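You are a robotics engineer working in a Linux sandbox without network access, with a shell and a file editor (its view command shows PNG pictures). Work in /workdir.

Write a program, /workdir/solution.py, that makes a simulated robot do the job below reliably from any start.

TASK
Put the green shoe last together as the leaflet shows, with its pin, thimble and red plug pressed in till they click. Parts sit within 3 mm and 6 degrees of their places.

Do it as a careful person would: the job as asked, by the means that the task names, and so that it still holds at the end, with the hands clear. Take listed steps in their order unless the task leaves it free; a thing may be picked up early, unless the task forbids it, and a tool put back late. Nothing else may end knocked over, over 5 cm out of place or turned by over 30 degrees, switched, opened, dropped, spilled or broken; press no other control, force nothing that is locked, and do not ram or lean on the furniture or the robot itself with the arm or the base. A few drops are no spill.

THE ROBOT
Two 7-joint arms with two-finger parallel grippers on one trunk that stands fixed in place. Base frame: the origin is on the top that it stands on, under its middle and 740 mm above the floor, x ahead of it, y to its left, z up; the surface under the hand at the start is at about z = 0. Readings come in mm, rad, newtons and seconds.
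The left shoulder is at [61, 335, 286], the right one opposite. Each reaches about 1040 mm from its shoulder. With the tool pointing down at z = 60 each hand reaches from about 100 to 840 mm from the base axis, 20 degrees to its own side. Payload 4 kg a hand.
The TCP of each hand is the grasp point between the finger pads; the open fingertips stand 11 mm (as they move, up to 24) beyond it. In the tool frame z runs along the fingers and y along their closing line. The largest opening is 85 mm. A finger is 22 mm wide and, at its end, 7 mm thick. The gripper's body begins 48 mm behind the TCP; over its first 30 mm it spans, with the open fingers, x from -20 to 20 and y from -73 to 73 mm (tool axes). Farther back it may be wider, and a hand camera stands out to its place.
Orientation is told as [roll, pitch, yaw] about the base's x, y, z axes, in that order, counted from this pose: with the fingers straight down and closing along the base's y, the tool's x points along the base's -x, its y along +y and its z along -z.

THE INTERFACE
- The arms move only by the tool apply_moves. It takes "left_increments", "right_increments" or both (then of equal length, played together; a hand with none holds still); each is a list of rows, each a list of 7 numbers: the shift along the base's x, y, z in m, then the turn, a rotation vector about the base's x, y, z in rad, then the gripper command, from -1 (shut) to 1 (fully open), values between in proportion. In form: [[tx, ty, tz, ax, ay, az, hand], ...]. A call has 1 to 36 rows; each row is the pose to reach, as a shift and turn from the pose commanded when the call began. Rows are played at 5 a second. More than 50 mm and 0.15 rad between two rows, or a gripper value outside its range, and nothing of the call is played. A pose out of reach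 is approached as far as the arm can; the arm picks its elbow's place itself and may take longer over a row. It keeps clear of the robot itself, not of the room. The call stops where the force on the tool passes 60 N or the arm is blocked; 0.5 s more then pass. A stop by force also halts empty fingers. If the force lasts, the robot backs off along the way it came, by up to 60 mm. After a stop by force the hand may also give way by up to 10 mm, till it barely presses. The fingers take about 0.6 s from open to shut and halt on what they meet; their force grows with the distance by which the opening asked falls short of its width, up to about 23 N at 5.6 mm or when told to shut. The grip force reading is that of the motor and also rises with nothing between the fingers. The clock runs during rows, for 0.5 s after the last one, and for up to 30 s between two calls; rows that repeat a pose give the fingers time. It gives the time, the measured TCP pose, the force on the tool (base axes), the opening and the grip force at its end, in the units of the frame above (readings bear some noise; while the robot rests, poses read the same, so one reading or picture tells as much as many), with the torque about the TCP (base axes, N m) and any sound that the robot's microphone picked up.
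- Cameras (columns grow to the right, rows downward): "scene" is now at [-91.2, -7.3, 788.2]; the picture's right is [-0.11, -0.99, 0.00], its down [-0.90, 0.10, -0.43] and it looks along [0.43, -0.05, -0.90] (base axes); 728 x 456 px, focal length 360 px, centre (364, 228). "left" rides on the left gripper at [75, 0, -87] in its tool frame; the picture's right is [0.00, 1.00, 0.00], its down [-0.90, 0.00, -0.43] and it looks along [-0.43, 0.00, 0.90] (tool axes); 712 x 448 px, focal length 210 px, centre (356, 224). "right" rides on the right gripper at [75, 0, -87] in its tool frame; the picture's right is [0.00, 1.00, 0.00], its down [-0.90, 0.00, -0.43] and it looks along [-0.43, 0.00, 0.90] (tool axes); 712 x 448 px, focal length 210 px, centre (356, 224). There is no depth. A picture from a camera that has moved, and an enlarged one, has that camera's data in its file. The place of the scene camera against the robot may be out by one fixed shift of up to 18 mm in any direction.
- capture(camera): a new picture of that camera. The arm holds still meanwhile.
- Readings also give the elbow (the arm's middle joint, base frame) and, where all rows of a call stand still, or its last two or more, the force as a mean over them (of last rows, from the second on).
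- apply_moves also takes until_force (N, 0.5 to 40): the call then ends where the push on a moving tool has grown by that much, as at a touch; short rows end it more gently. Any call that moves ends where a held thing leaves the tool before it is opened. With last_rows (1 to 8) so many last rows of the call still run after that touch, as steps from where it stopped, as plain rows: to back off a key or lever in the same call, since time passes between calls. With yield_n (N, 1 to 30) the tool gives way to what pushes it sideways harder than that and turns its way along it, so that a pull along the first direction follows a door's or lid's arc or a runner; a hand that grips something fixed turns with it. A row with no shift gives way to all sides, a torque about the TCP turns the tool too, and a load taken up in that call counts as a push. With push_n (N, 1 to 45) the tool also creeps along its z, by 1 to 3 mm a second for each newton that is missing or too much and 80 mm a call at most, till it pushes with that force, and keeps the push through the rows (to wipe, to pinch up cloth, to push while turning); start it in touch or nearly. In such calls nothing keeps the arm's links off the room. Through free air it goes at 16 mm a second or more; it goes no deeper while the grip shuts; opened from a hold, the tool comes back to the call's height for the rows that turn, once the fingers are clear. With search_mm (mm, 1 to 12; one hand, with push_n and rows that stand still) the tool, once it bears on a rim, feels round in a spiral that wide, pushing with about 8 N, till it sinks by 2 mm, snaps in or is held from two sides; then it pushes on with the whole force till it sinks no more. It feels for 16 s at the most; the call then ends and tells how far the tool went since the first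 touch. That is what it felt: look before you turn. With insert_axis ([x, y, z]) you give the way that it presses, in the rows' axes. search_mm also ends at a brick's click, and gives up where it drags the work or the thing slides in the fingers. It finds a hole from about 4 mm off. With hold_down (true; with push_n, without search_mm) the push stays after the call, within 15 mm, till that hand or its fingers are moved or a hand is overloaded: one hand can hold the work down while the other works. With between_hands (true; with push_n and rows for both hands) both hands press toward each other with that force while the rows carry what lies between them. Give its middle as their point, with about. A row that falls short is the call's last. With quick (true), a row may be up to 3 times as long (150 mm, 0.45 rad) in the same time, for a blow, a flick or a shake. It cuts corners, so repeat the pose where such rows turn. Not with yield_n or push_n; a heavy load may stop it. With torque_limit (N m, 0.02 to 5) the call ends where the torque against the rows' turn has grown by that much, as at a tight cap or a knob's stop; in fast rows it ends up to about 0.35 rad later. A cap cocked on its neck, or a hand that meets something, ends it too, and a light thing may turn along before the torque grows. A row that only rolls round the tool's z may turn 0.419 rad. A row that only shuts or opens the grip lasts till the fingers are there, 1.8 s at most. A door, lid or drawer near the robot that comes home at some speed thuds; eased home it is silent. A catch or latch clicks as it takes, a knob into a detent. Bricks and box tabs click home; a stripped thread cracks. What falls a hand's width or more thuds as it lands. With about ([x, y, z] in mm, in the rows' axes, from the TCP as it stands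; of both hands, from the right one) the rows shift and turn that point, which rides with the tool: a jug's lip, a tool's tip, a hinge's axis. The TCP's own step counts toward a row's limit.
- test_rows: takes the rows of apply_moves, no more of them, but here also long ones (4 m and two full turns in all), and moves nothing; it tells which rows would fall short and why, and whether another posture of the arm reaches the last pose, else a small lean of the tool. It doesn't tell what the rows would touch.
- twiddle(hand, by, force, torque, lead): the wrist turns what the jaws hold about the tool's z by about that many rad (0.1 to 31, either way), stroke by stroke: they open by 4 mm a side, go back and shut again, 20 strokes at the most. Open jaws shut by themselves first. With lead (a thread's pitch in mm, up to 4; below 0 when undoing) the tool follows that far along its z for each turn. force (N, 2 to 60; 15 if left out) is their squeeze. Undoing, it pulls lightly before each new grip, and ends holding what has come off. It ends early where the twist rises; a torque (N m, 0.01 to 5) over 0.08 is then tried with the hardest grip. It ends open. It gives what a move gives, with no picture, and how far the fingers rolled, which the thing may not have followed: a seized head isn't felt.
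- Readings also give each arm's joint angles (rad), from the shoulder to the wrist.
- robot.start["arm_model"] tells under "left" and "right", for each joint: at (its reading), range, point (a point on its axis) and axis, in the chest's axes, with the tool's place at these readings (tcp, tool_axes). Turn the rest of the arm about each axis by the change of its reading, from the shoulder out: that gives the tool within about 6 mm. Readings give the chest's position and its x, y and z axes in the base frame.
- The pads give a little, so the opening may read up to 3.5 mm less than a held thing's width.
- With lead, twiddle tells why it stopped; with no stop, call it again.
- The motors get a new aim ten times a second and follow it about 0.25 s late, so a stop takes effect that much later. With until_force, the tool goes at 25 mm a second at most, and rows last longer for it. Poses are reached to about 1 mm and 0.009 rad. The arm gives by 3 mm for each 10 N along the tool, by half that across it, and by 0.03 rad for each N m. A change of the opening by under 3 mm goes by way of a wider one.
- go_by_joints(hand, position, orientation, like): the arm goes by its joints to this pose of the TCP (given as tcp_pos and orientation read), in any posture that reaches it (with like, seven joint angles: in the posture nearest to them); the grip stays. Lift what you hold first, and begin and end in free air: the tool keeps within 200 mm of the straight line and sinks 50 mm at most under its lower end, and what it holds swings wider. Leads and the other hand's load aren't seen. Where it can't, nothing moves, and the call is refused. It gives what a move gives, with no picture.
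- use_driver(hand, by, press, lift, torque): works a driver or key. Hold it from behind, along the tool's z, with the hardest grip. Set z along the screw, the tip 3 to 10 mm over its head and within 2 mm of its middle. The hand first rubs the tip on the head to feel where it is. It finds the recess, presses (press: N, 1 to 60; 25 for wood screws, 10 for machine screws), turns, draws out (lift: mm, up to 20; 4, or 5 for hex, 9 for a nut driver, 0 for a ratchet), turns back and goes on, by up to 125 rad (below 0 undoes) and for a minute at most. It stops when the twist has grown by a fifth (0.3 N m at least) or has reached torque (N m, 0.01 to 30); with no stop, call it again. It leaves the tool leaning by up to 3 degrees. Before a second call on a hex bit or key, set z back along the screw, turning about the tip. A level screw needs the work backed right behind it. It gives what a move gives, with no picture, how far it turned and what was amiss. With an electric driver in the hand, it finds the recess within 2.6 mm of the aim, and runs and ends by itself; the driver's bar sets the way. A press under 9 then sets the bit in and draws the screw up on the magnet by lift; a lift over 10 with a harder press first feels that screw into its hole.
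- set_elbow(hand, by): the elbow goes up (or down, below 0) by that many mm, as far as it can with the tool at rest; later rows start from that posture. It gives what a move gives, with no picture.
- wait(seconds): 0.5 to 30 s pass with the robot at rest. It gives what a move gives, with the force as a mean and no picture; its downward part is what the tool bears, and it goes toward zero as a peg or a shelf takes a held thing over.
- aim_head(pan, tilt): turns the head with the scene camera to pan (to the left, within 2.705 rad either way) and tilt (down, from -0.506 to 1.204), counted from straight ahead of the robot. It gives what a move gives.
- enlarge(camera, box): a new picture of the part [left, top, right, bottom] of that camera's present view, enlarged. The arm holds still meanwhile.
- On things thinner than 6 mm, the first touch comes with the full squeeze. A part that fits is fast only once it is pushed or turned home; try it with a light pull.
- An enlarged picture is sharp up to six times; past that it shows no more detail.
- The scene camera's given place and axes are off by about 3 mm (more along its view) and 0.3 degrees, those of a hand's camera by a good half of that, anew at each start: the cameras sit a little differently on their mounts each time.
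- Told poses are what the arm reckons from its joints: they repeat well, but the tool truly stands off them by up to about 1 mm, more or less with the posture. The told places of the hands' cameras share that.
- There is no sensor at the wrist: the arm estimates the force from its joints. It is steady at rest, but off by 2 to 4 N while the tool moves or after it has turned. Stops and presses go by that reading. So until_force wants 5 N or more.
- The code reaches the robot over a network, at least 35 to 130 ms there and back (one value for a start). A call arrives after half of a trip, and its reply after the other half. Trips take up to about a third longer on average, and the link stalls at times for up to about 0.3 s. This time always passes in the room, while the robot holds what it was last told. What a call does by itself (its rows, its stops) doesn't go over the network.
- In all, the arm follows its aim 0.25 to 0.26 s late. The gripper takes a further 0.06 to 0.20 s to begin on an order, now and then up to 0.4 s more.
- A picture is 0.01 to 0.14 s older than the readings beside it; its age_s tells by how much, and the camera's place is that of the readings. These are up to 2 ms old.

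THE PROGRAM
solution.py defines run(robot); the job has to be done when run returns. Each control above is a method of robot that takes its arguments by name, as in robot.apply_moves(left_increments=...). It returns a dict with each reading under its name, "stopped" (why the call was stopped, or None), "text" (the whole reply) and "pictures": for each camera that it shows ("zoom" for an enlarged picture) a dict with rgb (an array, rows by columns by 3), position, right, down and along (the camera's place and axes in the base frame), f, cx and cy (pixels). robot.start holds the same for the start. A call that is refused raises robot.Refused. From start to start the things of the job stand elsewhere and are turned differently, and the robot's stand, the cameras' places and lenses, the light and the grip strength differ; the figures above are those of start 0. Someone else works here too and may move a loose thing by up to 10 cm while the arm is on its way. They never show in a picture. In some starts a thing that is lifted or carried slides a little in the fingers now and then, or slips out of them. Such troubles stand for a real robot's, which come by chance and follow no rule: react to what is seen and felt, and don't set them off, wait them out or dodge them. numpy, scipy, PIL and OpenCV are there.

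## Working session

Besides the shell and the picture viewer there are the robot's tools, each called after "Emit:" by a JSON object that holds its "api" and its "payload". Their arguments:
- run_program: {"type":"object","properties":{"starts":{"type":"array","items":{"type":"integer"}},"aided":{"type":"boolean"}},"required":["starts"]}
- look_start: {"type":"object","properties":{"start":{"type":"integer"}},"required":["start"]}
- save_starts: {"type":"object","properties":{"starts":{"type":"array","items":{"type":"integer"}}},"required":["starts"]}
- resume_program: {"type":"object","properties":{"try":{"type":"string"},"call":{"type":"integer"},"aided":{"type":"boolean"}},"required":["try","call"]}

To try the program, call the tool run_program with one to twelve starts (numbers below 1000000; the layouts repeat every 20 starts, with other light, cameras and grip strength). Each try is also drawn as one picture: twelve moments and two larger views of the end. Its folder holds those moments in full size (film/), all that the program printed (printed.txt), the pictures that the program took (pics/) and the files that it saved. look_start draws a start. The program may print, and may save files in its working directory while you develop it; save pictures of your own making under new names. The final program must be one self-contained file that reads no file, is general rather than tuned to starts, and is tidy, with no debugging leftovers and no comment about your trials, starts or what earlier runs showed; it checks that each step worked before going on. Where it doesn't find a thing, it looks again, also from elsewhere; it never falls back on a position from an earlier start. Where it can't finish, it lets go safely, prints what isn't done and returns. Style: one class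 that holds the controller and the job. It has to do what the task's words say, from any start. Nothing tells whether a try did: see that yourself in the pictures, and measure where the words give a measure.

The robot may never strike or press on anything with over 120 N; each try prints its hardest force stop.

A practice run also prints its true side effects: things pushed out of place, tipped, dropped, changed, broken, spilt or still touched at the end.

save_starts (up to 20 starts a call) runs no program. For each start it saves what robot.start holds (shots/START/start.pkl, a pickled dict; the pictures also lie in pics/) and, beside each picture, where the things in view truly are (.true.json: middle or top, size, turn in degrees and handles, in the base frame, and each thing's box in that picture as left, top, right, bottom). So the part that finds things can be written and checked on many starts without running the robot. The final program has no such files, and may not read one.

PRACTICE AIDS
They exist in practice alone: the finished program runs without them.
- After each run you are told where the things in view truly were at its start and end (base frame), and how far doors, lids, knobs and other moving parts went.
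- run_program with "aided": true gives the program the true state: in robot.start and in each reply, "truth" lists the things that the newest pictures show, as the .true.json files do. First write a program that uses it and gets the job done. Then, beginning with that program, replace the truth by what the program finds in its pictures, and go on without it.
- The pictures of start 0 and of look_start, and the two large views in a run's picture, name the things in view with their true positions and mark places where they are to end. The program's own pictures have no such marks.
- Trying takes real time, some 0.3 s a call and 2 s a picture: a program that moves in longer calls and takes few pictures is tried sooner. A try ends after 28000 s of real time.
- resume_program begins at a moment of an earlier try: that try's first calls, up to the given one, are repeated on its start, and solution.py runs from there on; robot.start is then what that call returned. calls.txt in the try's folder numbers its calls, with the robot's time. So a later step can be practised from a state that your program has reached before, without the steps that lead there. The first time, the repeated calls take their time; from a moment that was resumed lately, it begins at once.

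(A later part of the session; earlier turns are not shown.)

```bash
cd /workdir/src; sed -n 1,380p job.py
```

```text
# ---------------------------------------------------------------- the job

# The shifts, along and across the line of sight, with which a part is offered to its place one after the other.
ASIDES = [(0, 0), (0, 0), (0.9, 0), (-0.9, 0), (0, 0.8), (0, -0.8), (1.7, 0), (-1.7, 0),
          (1, 1), (-1, -1), (1, -1), (-1, 1)]
GOOD_STAND = 9.0


class LastAssembler:
    """Moves the robot, keeps track of the things on the table and does the job.

    A step that goes wrong raises RuntimeError; the hands are then cleared and the step is tried anew.
    """

    def __init__(self, robot):
        self.robot, self.now = robot, robot.start
        self.lenses = dict(robot.start["pictures"])
        self.mounts = {hand: inverse(self.tool(hand)) @ camera_pose(self.lenses[hand]) for hand in SIDES}
        self.camera_errors = {camera: np.zeros(3) for camera in self.lenses}
        self.greys = dict.fromkeys(self.lenses, 0.0)
        self.aims = {hand: self.tool(hand) for hand in SIDES}
        self.openings = dict.fromkeys(SIDES, WIDEST)
        self.poses = {}
        self.load = None
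        self.let_go_at = {}
        self.done = []
        self.clicked = False
        self.setbacks = 0
        self.dice = np.random.default_rng(0)

    # ------------------------------------------------------------ moving

    def call(self, control, **arguments):
        try:
            reply = getattr(self.robot, control)(**arguments)
        except self.robot.Refused as refusal:
            raise RuntimeError(f"{control} was refused: {refusal}") from refusal
        if "left_tcp_pos" in reply:
            self.now = reply
        self.clicked |= any("heard" in line and ("snap" in line or "click" in line) for line in reply["text"].splitlines())
        return reply

    def tool(self, hand):
        turn = Rotation.from_euler("xyz", self.now[hand + "_orientation"]).as_matrix()
        return frame(self.now[hand + "_tcp_pos"], turn @ DOWN)

    def width(self, hand):
        return self.now[hand + "_gripper_width"]

    def balls(self, hand):
        """The hand and its load as balls in the tool's frame."""
        balls = hand_balls(self.width(hand))
        if self.load and self.load.hand == hand:
            cloud = SHAPES[self.load.name].cloud
            balls = np.vstack([balls, as_balls(carry(self.load.held, cloud[::len(cloud) // 150]))])
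        return balls

    def play(self, hand, poses, touching=False, **options):
        """Send the tool through up to 36 poses; tell whether they were all played."""
        aim, grip = self.aims[hand], 2 * self.openings[hand] / WIDEST - 1
        rows = [np.r_[(pose[:3, 3] - aim[:3, 3]) / 1000, rotvec(pose @ inverse(aim)), grip].tolist() for pose in poses]
        reply = self.call("apply_moves", **{hand + "_increments": rows}, **options)
        aim, tool = poses[-1], self.tool(hand)
        played = not reply["stopped"] and "out of reach" not in reply["text"]
        if not played:
            aim = tool
        elif not touching:
            aim = frame(aim[:3, 3] + 0.3 * (tool[:3, 3] - aim[:3, 3]), rot(0.3 * rotvec(tool @ inverse(aim))) @ aim[:3, :3])
        self.aims[hand] = aim
        return played

    def move(self, hand, pose, step=15.0, **options):
        """Go straight to a pose close by; tell whether the way was free."""
        way = [*between(self.aims[hand], pose, step), pose]
        free = all(self.play(hand, way[k:k + 36], **options) for k in range(0, len(way), 36))
        self.check_load()
        return free

    def go(self, hand, pose, step=15.0, **options):
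        if not self.move(hand, pose, step, **options):
            raise RuntimeError(f"the {hand} hand did not get through")

    def grip(self, hand, opening, touching=False):
        self.openings[hand] = min(opening, WIDEST)
        self.play(hand, [self.aims[hand]] * 4, touching)

    def unload(self):
        """Note where the load leaves the hand; give its pose."""
        load, self.load = self.load, None
        self.let_go_at[load.name] = self.tool(load.hand) @ load.held
        return self.let_go_at[load.name]

    def check_load(self):
        load = self.load
        if load and ("left the tool" in (self.now.get("stopped") or "") or self.width(load.hand) < load.width / 4):
            self.unload()
            raise RuntimeError(f"the {load.name} is not between the fingers")

    def travel(self, hand, goal):
        """Go to a pose on a way that keeps the arm and its load off everything."""
        legs = self.route(hand, goal)
        if not legs:
            raise RuntimeError(f"there is no free way for the {hand} hand")
        for leg in legs:
            for piece in np.array_split(leg, len(leg) // 16 + 1):
                played = self.play(hand, [*piece, piece[-1]])
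                self.check_load()
                if not played:
                    raise RuntimeError(f"the {hand} hand was stopped on its way")
                if length(self.now[hand + "_elbow"] - posture(hand, piece[-1:])[2][0]) > 60:
                    self.call("set_elbow", hand=hand, by=300)

    def route(self, hand, goal):
        """The legs, as tool poses, of the lowest free way to a pose; none if there is no such way."""
        start, room, balls = self.aims[hand], self.room(), self.balls(hand)

        def clearance(poses):
            return np.min([gap(room, poses, balls), lowest(poses, balls), forearm_gap(room, hand, poses)], 0)

        ends = np.array([start, goal])
        margin, least = min(20, clearance(ends).min() - 1.5), min(10, posture(hand, ends)[0].min() - 5)
        joint = -SIDES[hand] * self.now[hand + "_joint angles"][6]
        yaw = wrap(yaw_of(goal[:3, :3] @ DOWN) - yaw_of(start[:3, :3] @ DOWN))
        outward = unit(((start + goal)[:3, 3] / 2 - SHOULDERS[hand]) * (1, 1, 0))
        best = None
        for height, bulge in sorted(product((0, 25, 50, 80, 120, 170, 230, 300), (0, 60, -60, 130, -130, 220)),
                                    key=lambda way: way[0] + abs(way[1]) / 2):
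            first, last = (raised(pose, max(0, ends[:, 2, 3].min() + height - pose[2, 3])) for pose in ends)
            ways = []
            for turn in (yaw, yaw - np.copysign(2 * np.pi, yaw)):
                across = between(first, last, 30 if bulge == 0 else 18, turn)
                across[:, :3, 3] += bulge * np.sin(np.pi * np.arange(1, len(across) + 1) / len(across))[:, None] * outward
                twist = np.unwrap(np.r_[joint, posture(hand, across)[1]])
                ways.append((abs(twist[-1]) + 3 * max(0, abs(twist).max() - 3.2) + 0.02 * abs(turn), turn, across))
            across = min(ways, key=lambda way: way[:2])[2]
            legs = [between(start, first, 20)] * int(first[2, 3] > start[2, 3]) + [across]
            legs += [between(last, goal, 20)] * int(last[2, 3] > goal[2, 3])
            poses = np.vstack([start[None], *legs])
            if posture(hand, poses)[0].min() < least or length(np.diff(poses[:, :3, 3], axis=0)).max() > 45:
                continue
            room_left = clearance(np.vstack([poses, (poses[1:] + poses[:-1]) / 2])).min()
            if room_left >= margin:
                return legs
            if best is None or room_left > best[0]:
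                best = room_left, legs
        return best[1] if best and best[0] >= min(margin, 6) else []

    def rise(self, hand, level):
        """Go straight up till the lowest point of the hand and its load is at that level."""
        short = level - lowest(self.aims[hand][None], self.balls(hand))[0]
        if short > 1:
            self.move(hand, raised(self.aims[hand], short))

    def park(self, *hands):
        for hand in hands:
            if length(self.tool(hand)[:3, 3] - PARKS[hand][:3, 3]) > 10:
                self.rise(hand, 105 if self.poses else 300)
                self.openings[hand] = WIDEST
                self.travel(hand, PARKS[hand])

    def make_way_for(self, hand):
        self.park(*(other for other in SIDES if other != hand))

    # ------------------------------------------------------------ looking

    def enlarge(self, camera, corner, share):
        size = np.array(self.lenses[camera]["rgb"].shape[1::-1])
        bounds = [int(v) for v in (*corner, *(corner + share * size))]
        return self.call("enlarge", camera=camera, box=bounds)["pictures"]["zoom"]

    def view(self, camera, picture):
        error = self.camera_errors[camera]
        return make_view(picture, self.tool(camera)[:3, :3] @ error if camera in SIDES else error, self.greys[camera])

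    def zoom(self, camera, points, margin=8.0):
        """An enlarged view of these points."""
        whole = self.view(camera, self.lenses[camera])
        if camera in SIDES:
            whole.pose = self.tool(camera) @ shifted(self.mounts[camera], self.camera_errors[camera])
            whole.eye = whole.pose[:3, 3]
        pixels = np.clip(project(whole, points), 0, whole.size)
        share = np.clip(((np.ptp(pixels, axis=0) + 2 * margin / grain(whole, points.mean(0))) / whole.size).max(), 1 / 6, 1)
        corner = np.clip((pixels.min(0) + pixels.max(0) - share * whole.size) / 2, 0, (1 - share) * whole.size)
        return self.view(camera, self.enlarge(camera, corner, share))

    def overview(self, camera):
        """All that a camera sees, joined from four enlarged quarters."""
        height, width = self.lenses[camera]["rgb"].shape[:2]
        rows = [[self.enlarge(camera, np.array([x, y]), 0.5) for x in (0, width / 2)] for y in (0, height / 2)]
        rgb = np.vstack([np.hstack([quarter["rgb"] for quarter in row]) for row in rows])
        return self.view(camera, {**rows[0][0], "rgb": rgb})

    def level_under(self, name, points):
        """The height at which a thing would rest over each of the points: on the table, the holder or the last."""
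        bases = [self.cloud(base) for base in (HOLDER, FORE) if base in self.poses and name not in (FORE, *FIXTURES)]
        return top_over(np.vstack(bases), points) if bases else np.zeros(points.shape[:-1])

    def neighbours(self, name):
        return [(self.shape(other), pose) for other, pose in self.poses.items()
                if other != name and other in (*BLOCKS, HOLDER)]

    def screens(self, camera, name):
        """What may hide a thing from a camera."""
        screens = [(finger_shape(self.width(camera)), self.tool(camera))] if camera in SIDES else []
        if self.load and self.load.name != name:
            screens.append((SHAPES[self.load.name], self.tool(self.load.hand) @ self.load.held))
        return screens + self.neighbours(name)

    def match(self, camera, view, name, pose, reach, pivot=None, screens=()):
        """Fit a resting thing to a view: its pose, and how well it agrees in edges and colour."""
        shape, upright = self.shape(name), abs(pose[2, 2]) > 0.9999
        pivot = shape.middle if pivot is None else pivot
        tilt = 1e-4 if upright else 0.15 if name in BLOCKS else 0.05
        spread = (reach, reach, shape.radius / (25 if upright else 8), tilt, tilt, reach / shape.radius)
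        pose, share = fit(shape, view, pose, spread, reach, [*self.screens(camera, name), *screens], pivot=pivot)
        if upright or carry(pose, shape.corners)[:, 2].min() < 12:
            level = self.level_under(name, carry(pose, shape.middle)) if upright else 0
            pose = resting(shape, pose, level, carry(pose, pivot) - view.eye)
        shown, whole = (len(contour(shape, pose, view.eye, 3, others)[0]) for others in (self.neighbours(name), ()))
        return pose, share * min(1, shown / (0.7 * whole + 1e-9)) * has_tint(view, shape, pose, TINTS[name])

    def guesses(self, camera, view, name, disorder=0, around=None, span=130):
        """The likeliest poses of a thing in a view, anywhere on the table or around a point, and their agreement."""
        shape = self.shape(name)
        slack, ways = slack_for(shape), rests(name, shape, disorder)
        if not ways:
            return []
        low, high = ((-150, -680), (780, 680)) if around is None else (around[:2] - span, around[:2] + span)
        spots = np.stack(np.meshgrid(*map(np.arange, low, high, (slack, slack)), 0.0), -1).reshape(-1, 3)
        spots[:, 2] = self.level_under(name, spots)
        for other, pose in self.poses.items():
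            if other != name:
                spots = spots[~hidden(self.shape(other), pose, view, spots + carry(ways[0], shape.middle))]
        poses = scan(shape, TINTS[name], view, ways, spots, slack)[:5 + 5 * disorder] if len(spots) else []
        return sorted((self.match(camera, view, name, pose, 2 * slack) for pose in poses), key=lambda one: -one[1])

    def find(self, camera, view, name, around=None):
        """Search a view for a thing and make sure of it in an enlarged picture.

        It is looked for upright, then fallen over, then caught askew near where it left the hand.
        """
        searches = [(around, 0.8), (around, 0.76)]
        if name in self.let_go_at:
            searches.append((carry(self.let_go_at[name], SHAPES[name].middle), 0.0))
        found = [(self.poses.get(name), {THIMBLE: 0.74, BIN: 0.5}.get(name, 0.6))]
        for disorder, (centre, enough) in enumerate(searches):
            for pose, share in self.guesses(camera, view, name, disorder, centre)[:3]:
                if share > 0.5 and best_of(found)[1] < 0.82:
                    close = self.zoom(camera, carry(pose, self.shape(name).corners), 15)
                    pose, share = self.match(camera, close, name, pose, 3)
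                    found.append((pose, share - 0.04 * disorder))
                    self.trace("find", camera, name, close, pose, *found[-1])
            if best_of(found)[1] > enough:
                break
        if best_of(found)[0] is not None:
            self.poses[name] = best_of(found)[0]

    def loose_things(self):
        return [name for name in (LEAFLET, BIN, *BLOCKS, HOLDER, *FITTINGS) if name == FORE or name not in self.done]

    def survey(self, needed=()):
        """Check where all things are; look from elsewhere for those needed that the scene camera does not show."""
        self.park(*SIDES)
        view = self.overview("scene")
        for name in self.loose_things():
            pose, share = self.match("scene", view, name, self.poses[name], 6) if name in self.poses else (None, 0)
            if share < (0.8 if name == THIMBLE else 0.6) or distance(self.shape(name), pose, self.poses[name]) > 7:
                self.find("scene", view, name)
        for hand, lookout in LOOKOUTS:
            missing = [name for name in needed if name not in self.poses]
            if missing:
                self.travel(hand, lookout)
                view = self.overview(hand)
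                for name in missing:
                    self.find(hand, view, name)
                self.park(hand)

    def calibrate_hand_camera(self, hand):
        """Correct the camera's told place by where it sees its own finger pads."""
        self.grip(hand, 50)
        pads, tool = pad_shape(self.width(hand)), self.tool(hand)
        view = self.zoom(hand, carry(tool, pads.corners))
        seen, share = best_of(fit(pads, view, tool, (4, 4, 4, 1e-4, 1e-4, 1e-4), 2.5, start=tool @ frame((x, y, x)))
                              for x, y in product((-2.5, 0, 2.5), (-3, -1, 1, 3)))
        self.trace("calibrate", hand, share, *-(inverse(tool) @ seen)[:3, 3])
        if share > 0.7:
            self.camera_errors[hand] -= (inverse(tool) @ seen)[:3, 3]
        self.grip(hand, WIDEST)

    def calibrate_scene_camera(self):
        """Correct the camera's told place, and all that it has seen, by where the hands' cameras see the parts."""
        eye = camera_pose(self.lenses["scene"])[:3, 3]
        middles = {name: carry(pose, SHAPES[name].middle) for name, pose in self.poses.items()}
        matrix, pull = np.eye(3) / 100, np.zeros(3)
        for hand in SIDES:
            view = self.overview(hand)
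            for name in middles.keys() & {*BLOCKS, HOLDER, PIN, PLUG}:
                for pose, share in self.guesses(hand, view, name, around=middles[name], span=35)[:1]:
                    sight = unit(middles[name] - eye)
                    across = (np.eye(3) - np.outer(sight, sight)) * (share > 0.7)
                    matrix += across
                    pull += across @ (carry(pose, SHAPES[name].middle) - eye)
                    self.trace("pair", hand, name, share, *(carry(pose, SHAPES[name].middle) - middles[name])[:2])
        error = self.camera_errors["scene"] = np.linalg.solve(matrix, pull)
        for name, middle in middles.items():
            self.poses[name] = shifted(self.poses[name], error - (middle - eye) * error[2] / (middle - eye)[2])

    def measure(self, hand, name, reach=4.0, focus=None, screens=()):
        """Refine the pose of a resting thing by a hand's camera, most of all at the focus, a point of its own."""
        shape, pose = self.shape(name), self.poses[name]
        points = shape.corners if focus is None else shape.cloud[length(shape.cloud - focus) < 35]
        view = self.zoom(hand, carry(pose, points), reach + 4)
        found, share = self.match(hand, view, name, pose, reach, focus, screens)
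        self.trace("measure", hand, name, view, pose, found, share)
        if share > 0.6:
            self.poses[name] = found
        return share > 0.6

    def confirm(self, hand, name, reach=4.0, screens=()):
        """Measure a thing; if it is not there, look around for it and break off the step."""
        if not self.measure(hand, name, reach, screens=screens):
            middle = carry(self.poses.pop(name), SHAPES[name].middle)
            if not self.load:
                self.find(hand, self.overview(hand), name, middle)
            raise RuntimeError(f"the {name} is not where it was seen")

    def measure_load(self, standing=False):
        """See how the part lies in the fingers; tell how far it has slid, or infinity if it cannot be made out.

        One picture does not tell depth well: a part that still stands keeps its height, a lifted one its place
        across the fingers.
        """
        load, hand = self.load, self.load.hand
        shape, tool = SHAPES[load.name], self.tool(hand)
        pose, prior = tool @ load.held, tool @ load.first
        view, screens = self.zoom(hand, carry(pose, shape.corners)), self.screens(hand, load.name)
        self.check_load()
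        pivot = carry(inverse(load.first), (0, 0, fingertip(load.width) - 5))
        spread = (2, 2, 0.15, 0.05, 0.05, 0.1) if standing else (0.15, 0.15, 3, 0.1, 0.1, 0.1)
        found, share = fit(shape, view, prior, spread, 4, screens, pose, pivot)
        if share < 0.8 and not standing:
            starts = [carry_about(pose, pivot, tool[:3, 1] * angle, (0, 0, drop))
                      for angle, drop in product((0, 0.2, -0.2, 0.45, -0.45), (0, -5, -11, 5))]
            slid, better = best_of(fit(shape, view, start, (2, 2, 3, 0.15, 0.15, 0.15), 5, screens) for start in starts)
            if better > share + 0.08:
                found, share, standing = slid, better, True
        self.trace("load", hand, load.name, view, pose, found, share)
        if share < 0.6:
            return np.inf
        load.held = inverse(tool) @ found
        load.first = load.held if standing else load.first
        return distance(shape, found, pose)

    def inspect(self, hand, name):
        """How high a part stands above its place in the last; None if it is not there."""
        shape, (point, entry) = SEATED[name], PLACES[name]
        screens = [(shape, self.poses[FORE] @ frame(point + UP * height)) for height in (0, entry / 2)]
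        self.confirm(hand, FORE, 10, screens)
        if name in FITTINGS:
            self.measure(hand, FORE, 2, MOUTHS[name], screens)
        seat = self.poses[FORE] @ frame(point)
        view = self.zoom(hand, np.vstack([carry(raised(seat, height), shape.corners) for height in (0, entry)]))
        spread, screens = (0.3, 0.3, 3, 0.02, 0.02, 0.02), self.screens(hand, name)
        pose, share = best_of(fit(shape, view, raised(seat, z), spread, 3, screens) for z in np.arange(0, entry, 3))
        self.trace("inspect", hand, name, view, seat, pose, share)
        height = pose[2, 3] - seat[2, 3]
        in_line = length((pose - seat)[:2, 3]) < 2.5 and -3 < height < entry + 3
        return height if share > 0.6 and in_line and has_tint(view, shape, pose, TINTS[name]) else None

    def trace(self, *a):
        pass

    # ------------------------------------------------------------ planning

    def shape(self, name):
        return STAGES[(HEEL in self.done) + (INSTEP in self.done)] if name == FORE else SHAPES[name]

    def cloud(self, name):
```

```bash
cd /workdir/src; sed -n 381,742p job.py; cat dbg.py
```

```text
        points = self.shape(name).cloud
        if name == FORE:
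            points = np.vstack([points, *(SHAPES[n].cloud + PLACES[n][0] for n in FITTINGS if n in self.done)])
        return carry(self.poses[name], points)

    def room(self, *without):
        """All that the hands have to keep off, as a tree of points."""
        clouds = [ROBOT.cloud] + [self.cloud(name) for name in self.poses if name not in without]
        if LEAFLET in self.poses:
            clouds.append(carry(self.poses[LEAFLET], BEHIND_LEAFLET.cloud))
        if BIN in self.poses:
            clouds.append(WALLS.cloud + self.poses[BIN][:3, 3])
        return tree(np.vstack(clouds))

    def goals(self, name, poses, prices=0.0, in_last=False):
        """Poses in which to take or leave a part, with their prices and with what stands in the way."""
        return SimpleNamespace(poses=np.array(poses), prices=np.zeros(len(poses)) + prices,
                               room=self.room(name, FORE if in_last else name),
                               last=tree(self.cloud(FORE)) if in_last else None)

    def costs(self, hand, hold, goals):
        """What each of the goals costs with the part held thus; infinite where it cannot be done."""
        tools, balls = goals.poses @ inverse(hold.held), hand_balls(hold.width + 8)
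        good = (tools[:, 2, 2] < -0.45) & (abs(tools[:, 2, 1]) < 0.5)
        good[good] = lowest(tools[good], balls) > 0.4
        costs = goals.prices.copy()
        if goals.last:
            good[good] = gap(goals.last, tools[good], balls, 3) > 1.2
            costs += 2 * np.maximum(0, -tools[:, 2, 0])
            if hold.name in BLOCKS:
                good &= tools[:, :3, 0] @ self.poses[FORE][:3, 0] > 0.5
        if good.any():
            costs[good] += effort(hand, tools[good], opening_for(hold.width), goals.room)
        return np.where(good, costs, np.inf)

    def whim(self, count=None):
        """A random surcharge that grows with each setback, so that a plan that fails is not tried for ever."""
        return 0.7 * max(0, self.setbacks - 1) * self.dice.random(count)

    def plan_grasp(self, name, goals):
        """The best hand, hold and tool pose, in the part's frame, to take it to one of the goals; None if none does."""
        spins = [frame(turn=spin) for spin in turns(24 if name in FITTINGS else 1)]
        here, choices = self.goals(name, self.poses[name] @ spins), []
        for hand, hold in product(SIDES, holds(name)):
            costs = self.costs(hand, hold, here) + hold.price + self.whim(len(spins))
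            choices.append((costs.min(), hand, hold, spins[costs.argmin()] @ inverse(hold.held)))
        least, best = np.inf, None
        for cost, hand, hold, tool in sorted(choices, key=lambda choice: choice[0]):
            if cost < least:
                cost += self.costs(hand, hold, goals).min()
                if cost < least:
                    least, best = cost, (hand, hold, tool)
        return best

    def places(self, name):
        """The poses in which the fingers may leave a part in the last."""
        point, entry = PLACES[name]
        ways = [(0, 0)]
        if name in FITTINGS:
            heights = {PIN: range(1, 12, 2), THIMBLE: range(1, 22, 2), PLUG: range(1, 8)}[name]
            ways = list(product(heights, turns(24)))
        poses = [self.poses[FORE] @ frame(point + UP * z, yaw) for z, yaw in ways]
        return self.goals(name, poses, [z / entry for z, _ in ways], in_last=True)

    def spots(self, name):
        """Poses on free parts of the table, priced by the moves that it takes to get a part from there to its place."""
        room, points = self.room(name), np.array(list(product(range(140, 480, 30), range(-270, 271, 30), [0.0])))
        free = np.minimum(room.query(points + 20 * UP)[0] - SHAPES[name].radius, 70)
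        tools = np.array([tool_pose(point + 40 * UP, np.pi) for point in points])
        efforts = np.minimum([effort(hand, tools, WIDEST, room) for hand in SIDES], 8)
        prices = np.where(free > 10, (70 - free) / 15, 30) + efforts.mean(0) + efforts.min(0)
        chosen = []
        for k in np.argsort(prices):
            if len(chosen) < 5 and all(length(points[k] - points[other]) > 55 for other in chosen):
                chosen.append(k)
        ways = [(frame(points[k], yaw) @ pose, prices[k] - prices.min() + price, frame(points[k], yaw) @ settled)
                for k, yaw, (pose, price, settled) in product(chosen, turns(12), leavings(name))]
        poses, prices, settled = (np.array(column) for column in zip(*ways))
        goals = self.goals(name, poses, prices)
        if name != FORE and FORE in self.poses:
            pairs, places = list(product(SIDES, holds(name))), self.places(name)
            moves = np.array([self.costs(hand, hold, goals) + hold.price for hand, hold in pairs])
            placing = in_hand = np.array([self.costs(hand, hold, places).min() for hand, hold in pairs])
            settles = cKDTree(poses.reshape(-1, 16)).query(settled.reshape(-1, 16))[1]
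            for _ in range(4):
                onward = (moves + in_hand[:, None]).min(0)[settles] + 10
                in_hand = np.minimum(placing, (moves + onward).min(1))
            goals.prices += np.minimum(onward, 200)
        return goals

    def stands(self, poses):
        """The best of these poses for the forepart, priced by how awkward each makes the rest of the job."""
        moved = length(poses[:, :2, 3] - self.poses[FORE][:2, 3])
        free = np.minimum(np.where(moved > 0, gap(self.room(FORE), poses, as_balls(SHAPES[FORE].few), 60), 60),
                          gap(self.room(FORE, HEEL), poses, as_balls(SHAPES[HEEL].few), 60))
        costs = np.where(free > 12, (60 - free) / 15, 30) + moved / 600
        for count, name in zip((800, 300, 150, 100), (HEEL, INSTEP, PIN, THIMBLE)):
            order = np.argsort(costs)[:count]
            poses, costs = poses[order], costs[order]
            if name in BLOCKS:
                tools = [max((inverse(hold.held) for hold in holds(name)), key=lambda tool: tool[0, 0] - tool[2, 2])]
            else:
                tools = presses(name)[::3 if name == THIMBLE else 1]
            room, opening = self.room(*BLOCKS[:2 if name == HEEL else 3]), opening_for(holds(name)[0].width)
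            efforts = [np.min([effort(hand, poses @ tool, opening, room) for tool in tools], 0) for hand in SIDES]
            costs = costs + np.minimum(np.min(efforts, 0), 20) + np.minimum(efforts, 6).mean(0) / 2
        return self.goals(FORE, poses, costs)

    def station(self, name):
        """The hand and the tool's pose with which to press a part home."""
        tools, room = self.poses[FORE] @ presses(name), self.room(FORE)
        choices = []
        for hand in SIDES:
            costs = effort(hand, tools, 30, room) + length(self.tool(hand)[:3, 3] - tools[0, :3, 3]) / 100
            costs += [0.3 * length(rotvec(tool @ inverse(self.tool(hand)))) for tool in tools]
            choices.append((costs.min(), hand, presses(name)[costs.argmin()]))
        cost, hand, press = min(choices, key=lambda choice: choice[0])
        if not np.isfinite(cost):
            raise RuntimeError(f"neither hand can get over the place of the {name}")
        return hand, press

    # ------------------------------------------------------------ handling the parts

    def pick_up(self, name, hand, hold, grasp):
        """Take a part where it lies; grasp is the tool's pose in the part's frame."""
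        self.make_way_for(hand)
        self.openings[hand] = opening_for(hold.width)
        balls = hand_balls(self.openings[hand])

        def hover(level):
            tool = self.poses[name] @ grasp
            return drawn_back(tool, level - lowest(tool[None], hand_balls(hold.width))[0] + 60 * max(0, -tool[2, 0]))

        top = self.cloud(name)[:, 2].max()
        self.travel(hand, hover(max(105, top + 25)))
        self.confirm(hand, name, 10)
        way = np.array([drawn_back(self.poses[name] @ grasp, height) for height in (0, 20, 45, 75)])
        for other in [other for other in self.poses if other != name]:
            if gap(tree(self.cloud(other)), way, balls).min() < 12:
                self.measure(hand, other, 8)
        if gap(self.room(name), way, balls).min() < 1.5:
            raise RuntimeError(f"there is no room for the fingers at the {name}")
        self.go(hand, hover(top + 15))
        self.confirm(hand, name)
        if lowest((self.poses[name] @ grasp)[None], hand_balls(hold.width))[0] < -1:
            raise RuntimeError(f"the {name} does not lie as it seemed to")
        self.go(hand, hover(top + 4))
        self.go(hand, self.poses[name] @ grasp, 6, until_force=10)
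        self.grip(hand, 0, touching=True)
        held = inverse(self.tool(hand)) @ self.poses.pop(name)
        held[1, 3] -= (held @ grasp)[1, 3]
        self.load = SimpleNamespace(name=name, hand=hand, width=hold.width, held=held, first=held)
        if not -6.5 < self.width(hand) - hold.width < 3.5:
            self.release()
            raise RuntimeError(f"the {name} was not gripped well")
        self.measure_load(standing=True)
        self.go(hand, raised(self.aims[hand], 25), 6)

    def holding(self, pose):
        """The tool's pose that brings the load to this pose."""
        return pose @ inverse(self.load.held)

    def release(self):
        """Let go of the load and draw the fingers off it."""
        load, pose = self.load, self.unload()
        self.grip(load.hand, max(load.width, 13) + (22 if load.name in BLOCKS else 9), touching=True)
        short = carry(pose, SHAPES[load.name].corners)[:, 2].max() - lowest(self.aims[load.hand][None], self.balls(load.hand))[0]
        self.move(load.hand, drawn_back(self.aims[load.hand], max(0, short) + 15))

    def set_down(self, goals):
        """Leave the load on the table, in the cheapest of the goals to which there is a way."""
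        name, hand = self.load.name, self.load.hand
        costs = self.costs(hand, self.load, goals) + self.whim(len(goals.poses))
        choices = [goals.poses[k] for k in np.argsort(costs)[:25] if np.isfinite(costs[k])]
        pose = next((pose for pose in choices if self.route(hand, self.holding(raised(pose, 30)))), None)
        if pose is None:
            raise RuntimeError(f"there is no place in reach for the {name}")
        self.travel(hand, self.holding(raised(pose, 30)))
        self.measure_load()
        if self.move(hand, self.holding(raised(pose, 5)), 5, until_force=10):
            self.move(hand, self.holding(raised(pose, -0.7)), 2, touching=True, until_force=12)
        self.release()
        if pose[2, 2] > 0.9999:
            self.poses[name] = resting(SHAPES[name], pose)

    def insert(self, goal):
        """Bring the load over its place in the last and slide it in as far as the goal."""
        name, hand = self.load.name, self.load.hand
        point, entry = PLACES[name]
        goal = shifted(inverse(self.poses[FORE]) @ goal, (-0.7 * (name == HEEL), 0, 0))
        left = goal[2, 3] - point[2]

        def at(height, aside=(0, 0)):
            tool = self.holding(self.poses[FORE] @ raised(goal, height - left))
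            return shifted(tool, rot(yaw_of(tool[:3, :3] @ DOWN) * UP) @ (*aside, 0))

        def look():
            slid = self.measure_load()
            if not np.isfinite(slid):
                raise RuntimeError(f"the {name} cannot be made out in the fingers")
            return slid

        above = 50 if name in (*BLOCKS, PIN) else entry + 8
        lookout = at(above + 12, (20 * (name in FITTINGS), 0))
        self.travel(hand, raised(lookout, 70 * max(0, -lookout[2, 0])))
        look()
        self.confirm(hand, FORE, 8)
        self.measure(hand, FORE, 2, MOUTHS[name])
        if name == INSTEP:
            for height in (above, entry + 4):
                self.go(hand, shifted(at(height), 3 * self.poses[FORE][:3, 0]), 6, until_force=10)
        else:
            self.go(hand, at(above))
        for aside in ASIDES:
            self.go(hand, at(entry + 3, aside), 5)
            if look() > 0.3:
                self.go(hand, at(entry + 3, aside), 5)
            for height in (max(left, entry - 5), left - 1.5 * (name in BLOCKS)):
                free = self.move(hand, at(height, aside), 2.5, touching=True, until_force=18)
                slid = look()
                lag = (self.tool(hand) @ self.load.held)[2, 3] - point[2] - max(height, 0)
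                self.trace("slide", hand, name, aside, free, slid, lag)
                if not free or lag > 2.5:
                    break
            else:
                self.release()
                return
        raise RuntimeError(f"the {name} does not go in")

    def seat(self, name):
        """See whether a part is in its place and press it home if need be; tell whether it is there."""
        hand, press = self.station(name)
        self.make_way_for(hand)
        entry, home = PLACES[name][1], self.clicked
        for _ in range(3):
            self.openings[hand] = 60
            self.travel(hand, raised(self.poses[FORE] @ press @ frame((25, 0, 0)), entry + 25))
            height = self.inspect(hand, name)
            if height is None:
                return False
            if (home and height < 3) or (name in BLOCKS and height < 2):
                return True
            tool = self.poses[FORE] @ press
            self.openings[hand] = 0
            self.go(hand, raised(tool, height + 20), 4)
            self.go(hand, raised(tool, height + 3), 8)
            for depth in (5, 9, 13):
                self.move(hand, raised(tool, -depth), 1.5, touching=True)
                home = self.clicked if name in FITTINGS and depth < 13 else (self.tool(hand) - tool)[2, 3] < 1.5
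                self.trace("press", hand, name, depth, self.tool(hand)[2, 3] - tool[2, 3])
                if home:
                    break
            self.move(hand, raised(tool, entry + 25), 8)
        return False

    def make_room(self):
        """Move the forepart if the last cannot well be built where it lies."""
        here = self.stands(self.poses[FORE][None]).prices[0]
        if here > GOOD_STAND or self.poses[FORE][2, 2] < 0.999:
            grid = product(range(140, 480, 30), range(-150, 151, 30), turns(12))
            goals = self.stands(np.array([frame((x, y, 0), yaw) for x, y, yaw in grid]))
            self.trace("stand", "left", here, goals.prices.min())
            plan = self.plan_grasp(FORE, goals)
            if plan and (here > goals.prices.min() + 2 or self.poses[FORE][2, 2] < 0.999):
                self.pick_up(FORE, *plan)
                self.set_down(goals)
                self.survey([FORE])

    def bring(self, name):
        """Take a part to its place in the last, or else to where it can be taken better."""
        self.survey([FORE, name])
        if name == HEEL and FORE in self.poses and name in self.poses:
            self.make_room()
        if FORE not in self.poses or name not in self.poses:
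            raise RuntimeError(f"the {name if FORE in self.poses else FORE} cannot be found")
        plan = self.plan_grasp(name, self.places(name)) or self.plan_grasp(name, self.spots(name))
        if not plan:
            raise RuntimeError(f"neither hand can get at the {name}")
        self.pick_up(name, *plan)
        places = self.places(name)
        costs = self.costs(self.load.hand, self.load, places)
        if np.isfinite(costs.min()):
            self.clicked = False
            self.insert(places.poses[costs.argmin()])
        else:
            self.set_down(self.spots(name))

    def clear_hands(self):
        """Put down what is held and lift the hands off the work."""
        if self.load:
            name, hand = self.load.name, self.load.hand
            self.rise(hand, 95 if gap(self.room(), self.aims[hand][None], self.balls(hand))[0] < 10 else 25)
            self.set_down(self.spots(name))
        for hand in SIDES:
            if self.openings[hand] == 0:
                self.grip(hand, self.width(hand) + 10, touching=True)
            self.rise(hand, 125)

    def may_be_seated(self, name):
        """Whether a part left the hand over its place and has not been seen elsewhere since."""
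        if name in self.poses or name not in self.let_go_at:
            return False
        if FORE not in self.poses:
            self.survey([FORE])
        return FORE in self.poses and length(self.let_go_at[name][:2, 3] - carry(self.poses[FORE], PLACES[name][0])[:2]) < 110

    def install(self, name):
        """Get one part home, trying anew after mishaps; tell whether it is done."""
        self.clicked, self.setbacks = False, 0
        for _ in range(16):
            try:
                self.clear_hands()
                if self.may_be_seated(name) and self.seat(name):
                    self.done.append(name)
                    return True
                self.bring(name)
            except RuntimeError as trouble:
                self.setbacks += 1
                print(f"Trying again: {trouble}.")
        return False

    def prepare(self):
        """Clear the view, get to know the cameras and find everything."""
        self.call("aim_head", pan=0.0, tilt=1.12)
        self.park(*SIDES)
        table = np.array(list(product(range(60, 300, 10), range(-250, 250, 10), [0])))
        for camera in self.lenses:
            self.lenses[camera] = self.call("capture", camera=camera)["pictures"][camera]
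            view = make_view(self.lenses[camera])
            self.greys[camera] = np.median(view.tints[indices(view, project(view, table))], 0)
        for hand in SIDES:
            self.calibrate_hand_camera(hand)
        self.survey()
        self.calibrate_scene_camera()
        if len(self.poses) < len(self.loose_things()):
            self.survey(self.loose_things())

    def finish(self):
        """Leave nothing in the hands, and the hands clear of the work."""
        try:
            self.clear_hands()
        except RuntimeError:
            if self.load:
                hand = self.load.hand
                self.move(hand, raised(self.aims[hand], -lowest(self.aims[hand][None], self.balls(hand))[0]), 5, until_force=8)
                self.release()
        self.park(*SIDES)

    def run(self):
        steps = [HEEL, INSTEP, *FITTINGS]
        try:
            self.prepare()
            all(self.install(name) for name in steps)
            self.finish()
        except RuntimeError as trouble:
            print(f"Stopped: {trouble}.")
        left = [name for name in steps if name not in self.done]
        print("Not in place: " + ", ".join(left) + "." if left else "The shoe last is put together.")


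def run(robot):
    LastAssembler(robot).run()


import pickle, time, traceback
np.set_printoptions(suppress=True, linewidth=200)
OFF = {FORE: (-50.1, -5.8, 0), HEEL: (55, -3, 0), INSTEP: (-6.1, -3.4, -36)}
def true_pose(t):
    n = t['name']; p = [*t['centre'][:2], t['foot_top_z'][0]]; y = np.radians(t['yaw'])
    if n == LEAFLET: return frame(p, y + np.pi / 2) @ frame((-96.5, 0, 0))
    if n in (BIN, HOLDER): return frame(p, y + np.pi / 2)
    return frame(p, y) @ frame(OFF.get(n, (0, 0, 0)))
def show(T): return f"{T[:3,3].round(1)} r{np.degrees(rotvec(T)).round(1)}"
def pack(v): return dict(jpg=cv2.imencode('.jpg', v.rgb, [1, 95])[1], position=v.eye.copy(), right=v.pose[:3, 0], down=v.pose[:3, 1], along=v.pose[:3, 2], f=v.f, cx=v.centre[0], cy=v.centre[1])
LINES = []
_print = print
def note(*a): LINES.append(' '.join(str(x) for x in a))
def print(*a): note('!!', *a); _print(*a)
class Dbg(LastAssembler):
    def __init__(s, robot):
        s.log = []; s.truth = {t['name']: t for t in robot.start.get('truth') or []}; s.n = 0
        super().__init__(robot)
    def call(s, control, **k):
        r = super().call(control, **k); s.n += 1
        for t in r.get('truth') or []: s.truth[t['name']] = t
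        extra = [l[:200] for l in r['text'].split('\n') if not l.startswith(('left_', 'right_', 'time', 'chest', 'head', 'left joints', 'right joints'))]
        if (extra or r.get('stopped')) and control not in ('enlarge', 'capture', 'set_elbow'): note('   >>', s.n, control, [e[:110] for e in extra], 'w', s.width('left'), s.width('right'))
        return r
    def overview(s, camera):
        v = super().overview(camera); s.log.append(dict(tag='over ' + camera, pic=pack(v), grey=s.greys[camera], poses=dict(s.poses), done=list(s.done), truth=dict(s.truth))); return v
    def trace(s, what, hand, *a):
        if what in ('measure', 'load', 'find', 'inspect'):
            name, v, T0, T, share = a; m = s.shape(name).middle
            note(f'  [{s.n}/{len(s.log)}] {what} {hand[0]} {name[:9]} {share:.2f} moved', (carry(T, m) - carry(T0, m)).round(1), np.degrees(rotvec(T @ inverse(T0))).round(1), 'at', carry(T, m).round(1), *(['down', -T[2, :3].round(2)] if what == 'find' else []))
            s.log.append(dict(tag=what + ' ' + name[-6:], name=name, stage=1 + len(s.done), pic=pack(v), T=T, T0=T0, hand=hand, grey=s.greys[hand], tool=s.tool(hand) if hand in SIDES else None, w=s.width(hand) if hand in SIDES else None, poses=dict(s.poses)))
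        else: note(f'  [{s.n}] {what}', hand, [round(float(x), 2) if isinstance(x, float) else x for x in a], 'F', s.now[hand + '_force'])
    def pick_up(s, name, hand, hold, grasp):
        T = s.poses[name] @ grasp
        note(f'[{s.n}] t={s.now["time"]} GRASP', name, hand, T[:3, 3].round(), 'w', hold.width, 'tilt', np.degrees(np.arcsin(T[2, 0])).round(), 'roll', np.degrees(np.arcsin(T[2, 1])).round(), 'twist', posture(hand, T[None])[1].round(2), 'down', -s.poses[name][2, :3].round(2), 'cpu', round(time.process_time()))
        super().pick_up(name, hand, hold, grasp); note('   width', s.width(hand))
    def release(s):
        l = s.load; T = s.tool(l.hand)
        note(f'[{s.n}] RELEASE', l.name, 'w', s.width(l.hand), 'tilt', np.degrees(np.arcsin(T[2, 0])).round(), 'down', -(T @ l.held)[2, :3].round(2), 'at', carry(T @ l.held, SHAPES[l.name].middle).round())
        super().release()
    def prepare(s):
        super().prepare()
        note('scene error', s.camera_errors['scene'].round(1))
        for n in s.loose_things():
            if n not in s.poses: note('MISSING', n)
            elif n in s.truth: note('  err', n, (carry(s.poses[n], SHAPES[n].middle) - carry(true_pose(s.truth[n]), SHAPES[n].middle)).round(1))
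        if ONLY_SURVEY: raise RuntimeError('survey only')
def run(robot):
    s = Dbg(robot); t = time.process_time()
    try: s.run(); print('DONE', len(s.done), 't', s.now['time'], 'calls', s.n, 'cpu', round(time.process_time() - t))
    except Exception: print(traceback.format_exc())
    finally: pickle.dump(s.log, open('log.pkl', 'wb')); open('trace.txt', 'w').write('\n'.join(LINES))
ONLY_SURVEY = False
```

```bash
cd /workdir/src; cat plan0.py t3.py off.py x2.py sh.py
```

```text
from sol import *
import json,sys,builtins
print=builtins.print
class R: pass
for st in (eval(sys.argv[1]) if len(sys.argv)>1 else range(20)):
    r=R(); r.start=pickle.load(open(f'../shots/{st}/start.pkl','rb')); s=Dbg(r); LINES.clear()
    for c in ('scene','left','right'):
        for t in json.load(open(f'../shots/{st}/pics/000_{c}.true.json'))['things']:
            if t['name'] in SHAPES: s.poses[t['name']]=true_pose(t)
    t=time.time(); here=s.stands(s.poses[FORE][None]).costs[0]
    grid = product(range(140, 480, 30), range(-150, 151, 30), turns(12))
    goals = s.stands(np.array([frame((x, y, 0), yaw) for x, y, yaw in grid])); best=goals.costs.min()
    out=[f'{st} here {here:.1f} best {best:.1f} ({time.time()-t:.0f}s)']
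    def desc(n,hand,hold,goals):
        T=s.poses[n]@hold; e=effort(hand,T[None],opening_for(n),s.room(n))[0]; c,g=s.plan_goal(hand,n,inverse(hold),goals)
        out.append(f"{n.split()[-1][:4] if n!=HEEL else 'heel'} {hand[0]} {np.degrees(np.arcsin(T[2,0])):.0f} {e:.1f}>{c:.1f}"); return c,g
    try:
        if here>GOOD_STAND and here>best+2:
            goals.costs-=best; hand,hold=s.plan_grasp(FORE,goals); c,g=desc(FORE,hand,hold,goals); s.poses[FORE]=g
        for n in (HEEL,INSTEP)+FITTINGS:
            if n not in s.poses: continue
            for k in range(3):
                goals=s.places(n); hand,hold=s.plan_grasp(n,goals); c,g=desc(n,hand,hold,goals)
                if np.isfinite(c): break
                c,g=s.plan_goal(hand,n,inverse(hold),s.spots(n)); s.poses[n]=g; out.append(f'down {c:.1f}')
            del s.poses[n]; s.station(n); s.done.append(n)
    except RuntimeError as e: out.append('!!!! '+str(e))
    print(' | '.join(out),flush=True)
from sol import *
import json,sys,builtins
print=builtins.print
class R: pass
def mk(st):
    r=R(); r.start=pickle.load(open(f'../shots/{st}/start.pkl','rb')); s=Dbg(r)
    for c in ('scene','left','right'):
        for t in json.load(open(f'../shots/{st}/pics/000_{c}.true.json'))['things']:
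            if t['name'] in SHAPES: s.poses[t['name']]=true_pose(t)
    return s
if __name__=='__main__':
    s=mk(8); s.done=[HEEL]; del s.poses[HEEL]; print(show(s.poses[FORE]),show(s.poses[INSTEP]))
    holds,c,_=grasps(INSTEP); g=s.places(INSTEP); last=cKDTree(s.cloud(FORE))
    for h,k in zip(holds,c):
        T=s.poses[INSTEP]@h; U=s.poses[FORE]@h
        print(np.degrees(np.arcsin(T[2,0])).round(), h[0,0].round(1),[ (effort(hd,T[None],78,s.room(INSTEP))[0].round(1), s.plan_goal(hd,INSTEP,inverse(h),g)[0].round(1), posture(hd,U[None])[0].round()) for hd in SIDES], gap(last,U[None],hand_balls(56)).round(1))
    pts=s.room().data; print(len(pts))
    tools=np.array([tool_pose((x,y,50),a) for x in range(140,480,60) for y in range(-150,150,60) for a in turns(6)])
    for kw in ({},dict(balanced_tree=False),dict(balanced_tree=False,compact_nodes=False),dict(leafsize=64),dict(leafsize=48,balanced_tree=False,compact_nodes=False)):
        t=time.time(); tr=cKDTree(pts,**kw); t1=time.time(); gap(tr,tools,hand_balls(80)); print(kw,round(t1-t,3),round(time.time()-t1,3))
from sh import *
import glob
def mosaic(run):
    L=load(run); w=[l for l in L if l['tag']=='whole'][0]; v=unpack(w['pic'])
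    big=cv2.resize(v.rgb,None,fx=2,fy=2,interpolation=cv2.INTER_CUBIC)
    for l in L:
        if l['tag']=='tile':
            t=unpack(l['pic']); k=2*v.f/t.f
            M=np.array([[k,0,2*v.centre[0]-k*t.centre[0]+.5*k-.5],[0,k,2*v.centre[1]-k*t.centre[1]+.5*k-.5]])
            a=cv2.warpAffine(t.rgb,M,big.shape[1::-1]); m=cv2.warpAffine(np.ones(t.rgb.shape[:2],np.float32),M,big.shape[1::-1])>.999
            big[m]=a[m]
    p=dict(w['pic']); p.update(rgb=big,f=2*v.f,cx=2*v.centre[0],cy=2*v.centre[1])
    return p,{n:true_pose(t) for n,t in w['truth'].items() if n in SHAPES}
RUNS=[d.split('/')[-1] for d in sorted(glob.glob('/workdir/runs/011_*'))]

class Exp(Dbg):
    def plan_grasp(s, name, goals): return s.hand, s.hold
    def run(s):
        s.prepare()
        s.hand = 'left'
        for name, point, pitches in ((INSTEP, (-8, 0, 39), (0, 0, -30, -30, 20)), (INSTEP, (-17, 0, 38), (0, 0, -30, -30, 20))):
          for pitch in np.radians(pitches):
            try:
                s.clear_hands()
                s.survey([name])
                ways = [tool_pose(np.array(point) + UP * 8 * abs(np.sin(pitch)), yaw, pitch) @ frame((0, 0, -fingertip(WIDTHS[name]))) for yaw in (0, np.pi)]
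                opts = [(effort(h, (s.poses[name] @ w)[None], 78, s.room(name))[0], h, k) for h in SIDES for k, w in enumerate(ways)]
                c, s.hand, k = min(opts); s.hold = ways[k]
                if not np.isfinite(c): print('skip', point, np.degrees(pitch).round()); continue
                start = s.poses[name]; out = []
                s.pick_up(name, None); out.append(round(s.width(s.hand), 1))
                for d in ((0, 30, 10), (0, -30, -10)):
                    s.go(s.hand, shifted(s.aims[s.hand], d), 4); out.append(round(s.width(s.hand), 1))
                s.measure_load(s.hand)
                s.move(s.hand, s.holding(raised(start, 0.5)), 4, until_force=10)
                s.poses[name] = resting(SHAPES[name], s.release(s.hand))
                print('ok', point, np.degrees(pitch).round(), k, out)
            except RuntimeError as e: print('FAIL', point, np.degrees(pitch).round(), k, e)
Dbg = Exp
import sys; sys.path.insert(0,'/workdir/src')
from sol import *
def unpack(p):
    d=dict(p); d['rgb']=cv2.imdecode(p['jpg'],1); return make_view(d)
def overlay(v,S,T,screens=(),col=(255,0,255),img=None):
    img=v.rgb.copy() if img is None else img
    p,_=contour(S,T,v.eye,S.radius/45,screens)
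    for u in project(v,p): cv2.circle(img,tuple(int(x) for x in (u-.5)*8),10,col,-1,cv2.LINE_AA,3)
    return img
def sheet(imgs,cols=4,w=440,out='/tmp/s.png'):
    H,W=imgs[0].shape[:2]; h=int(w*H/W); S=np.zeros(((len(imgs)+cols-1)//cols*h,cols*w,3),np.uint8)
    for k,i in enumerate(imgs): S[k//cols*h:k//cols*h+h,k%cols*w:k%cols*w+w]=cv2.resize(i,(w,h),interpolation=cv2.INTER_AREA)
    cv2.imwrite(out,S[...,::-1])
def lab(i,t): i=np.ascontiguousarray(i).copy(); cv2.putText(i,str(t),(5,25),0,0.8,(255,255,0),2); return i
def load(run):
    import glob; return pickle.load(open(glob.glob("/workdir/runs/"+(str(run) if "_" in str(run) else f"{int(run):03d}_*")+"/log.pkl")[0],'rb'))
def shp(l): return STAGES[min(2,max(0,l['stage']-1))] if l['name']==FORE else SHAPES[l['name']]
if __name__=='__main__':
    L=load(sys.argv[1]); a=sys.argv[2]
    idx=eval(a) if a[0] in '[r' else [k for k,l in enumerate(L) if l['tag'].startswith(a)]
    ims=[]
    for k in idx:
        l=L[k]; v=unpack(l['pic'])
        ims.append(lab(overlay(v,shp(l),l['T']) if 'T0' in l and len(sys.argv)<6 else v.rgb,f"{k} {l['tag']}"))
    sheet(ims,int(sys.argv[3]) if len(sys.argv)>3 else 4,int(sys.argv[4]) if len(sys.argv)>4 else 440)
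```

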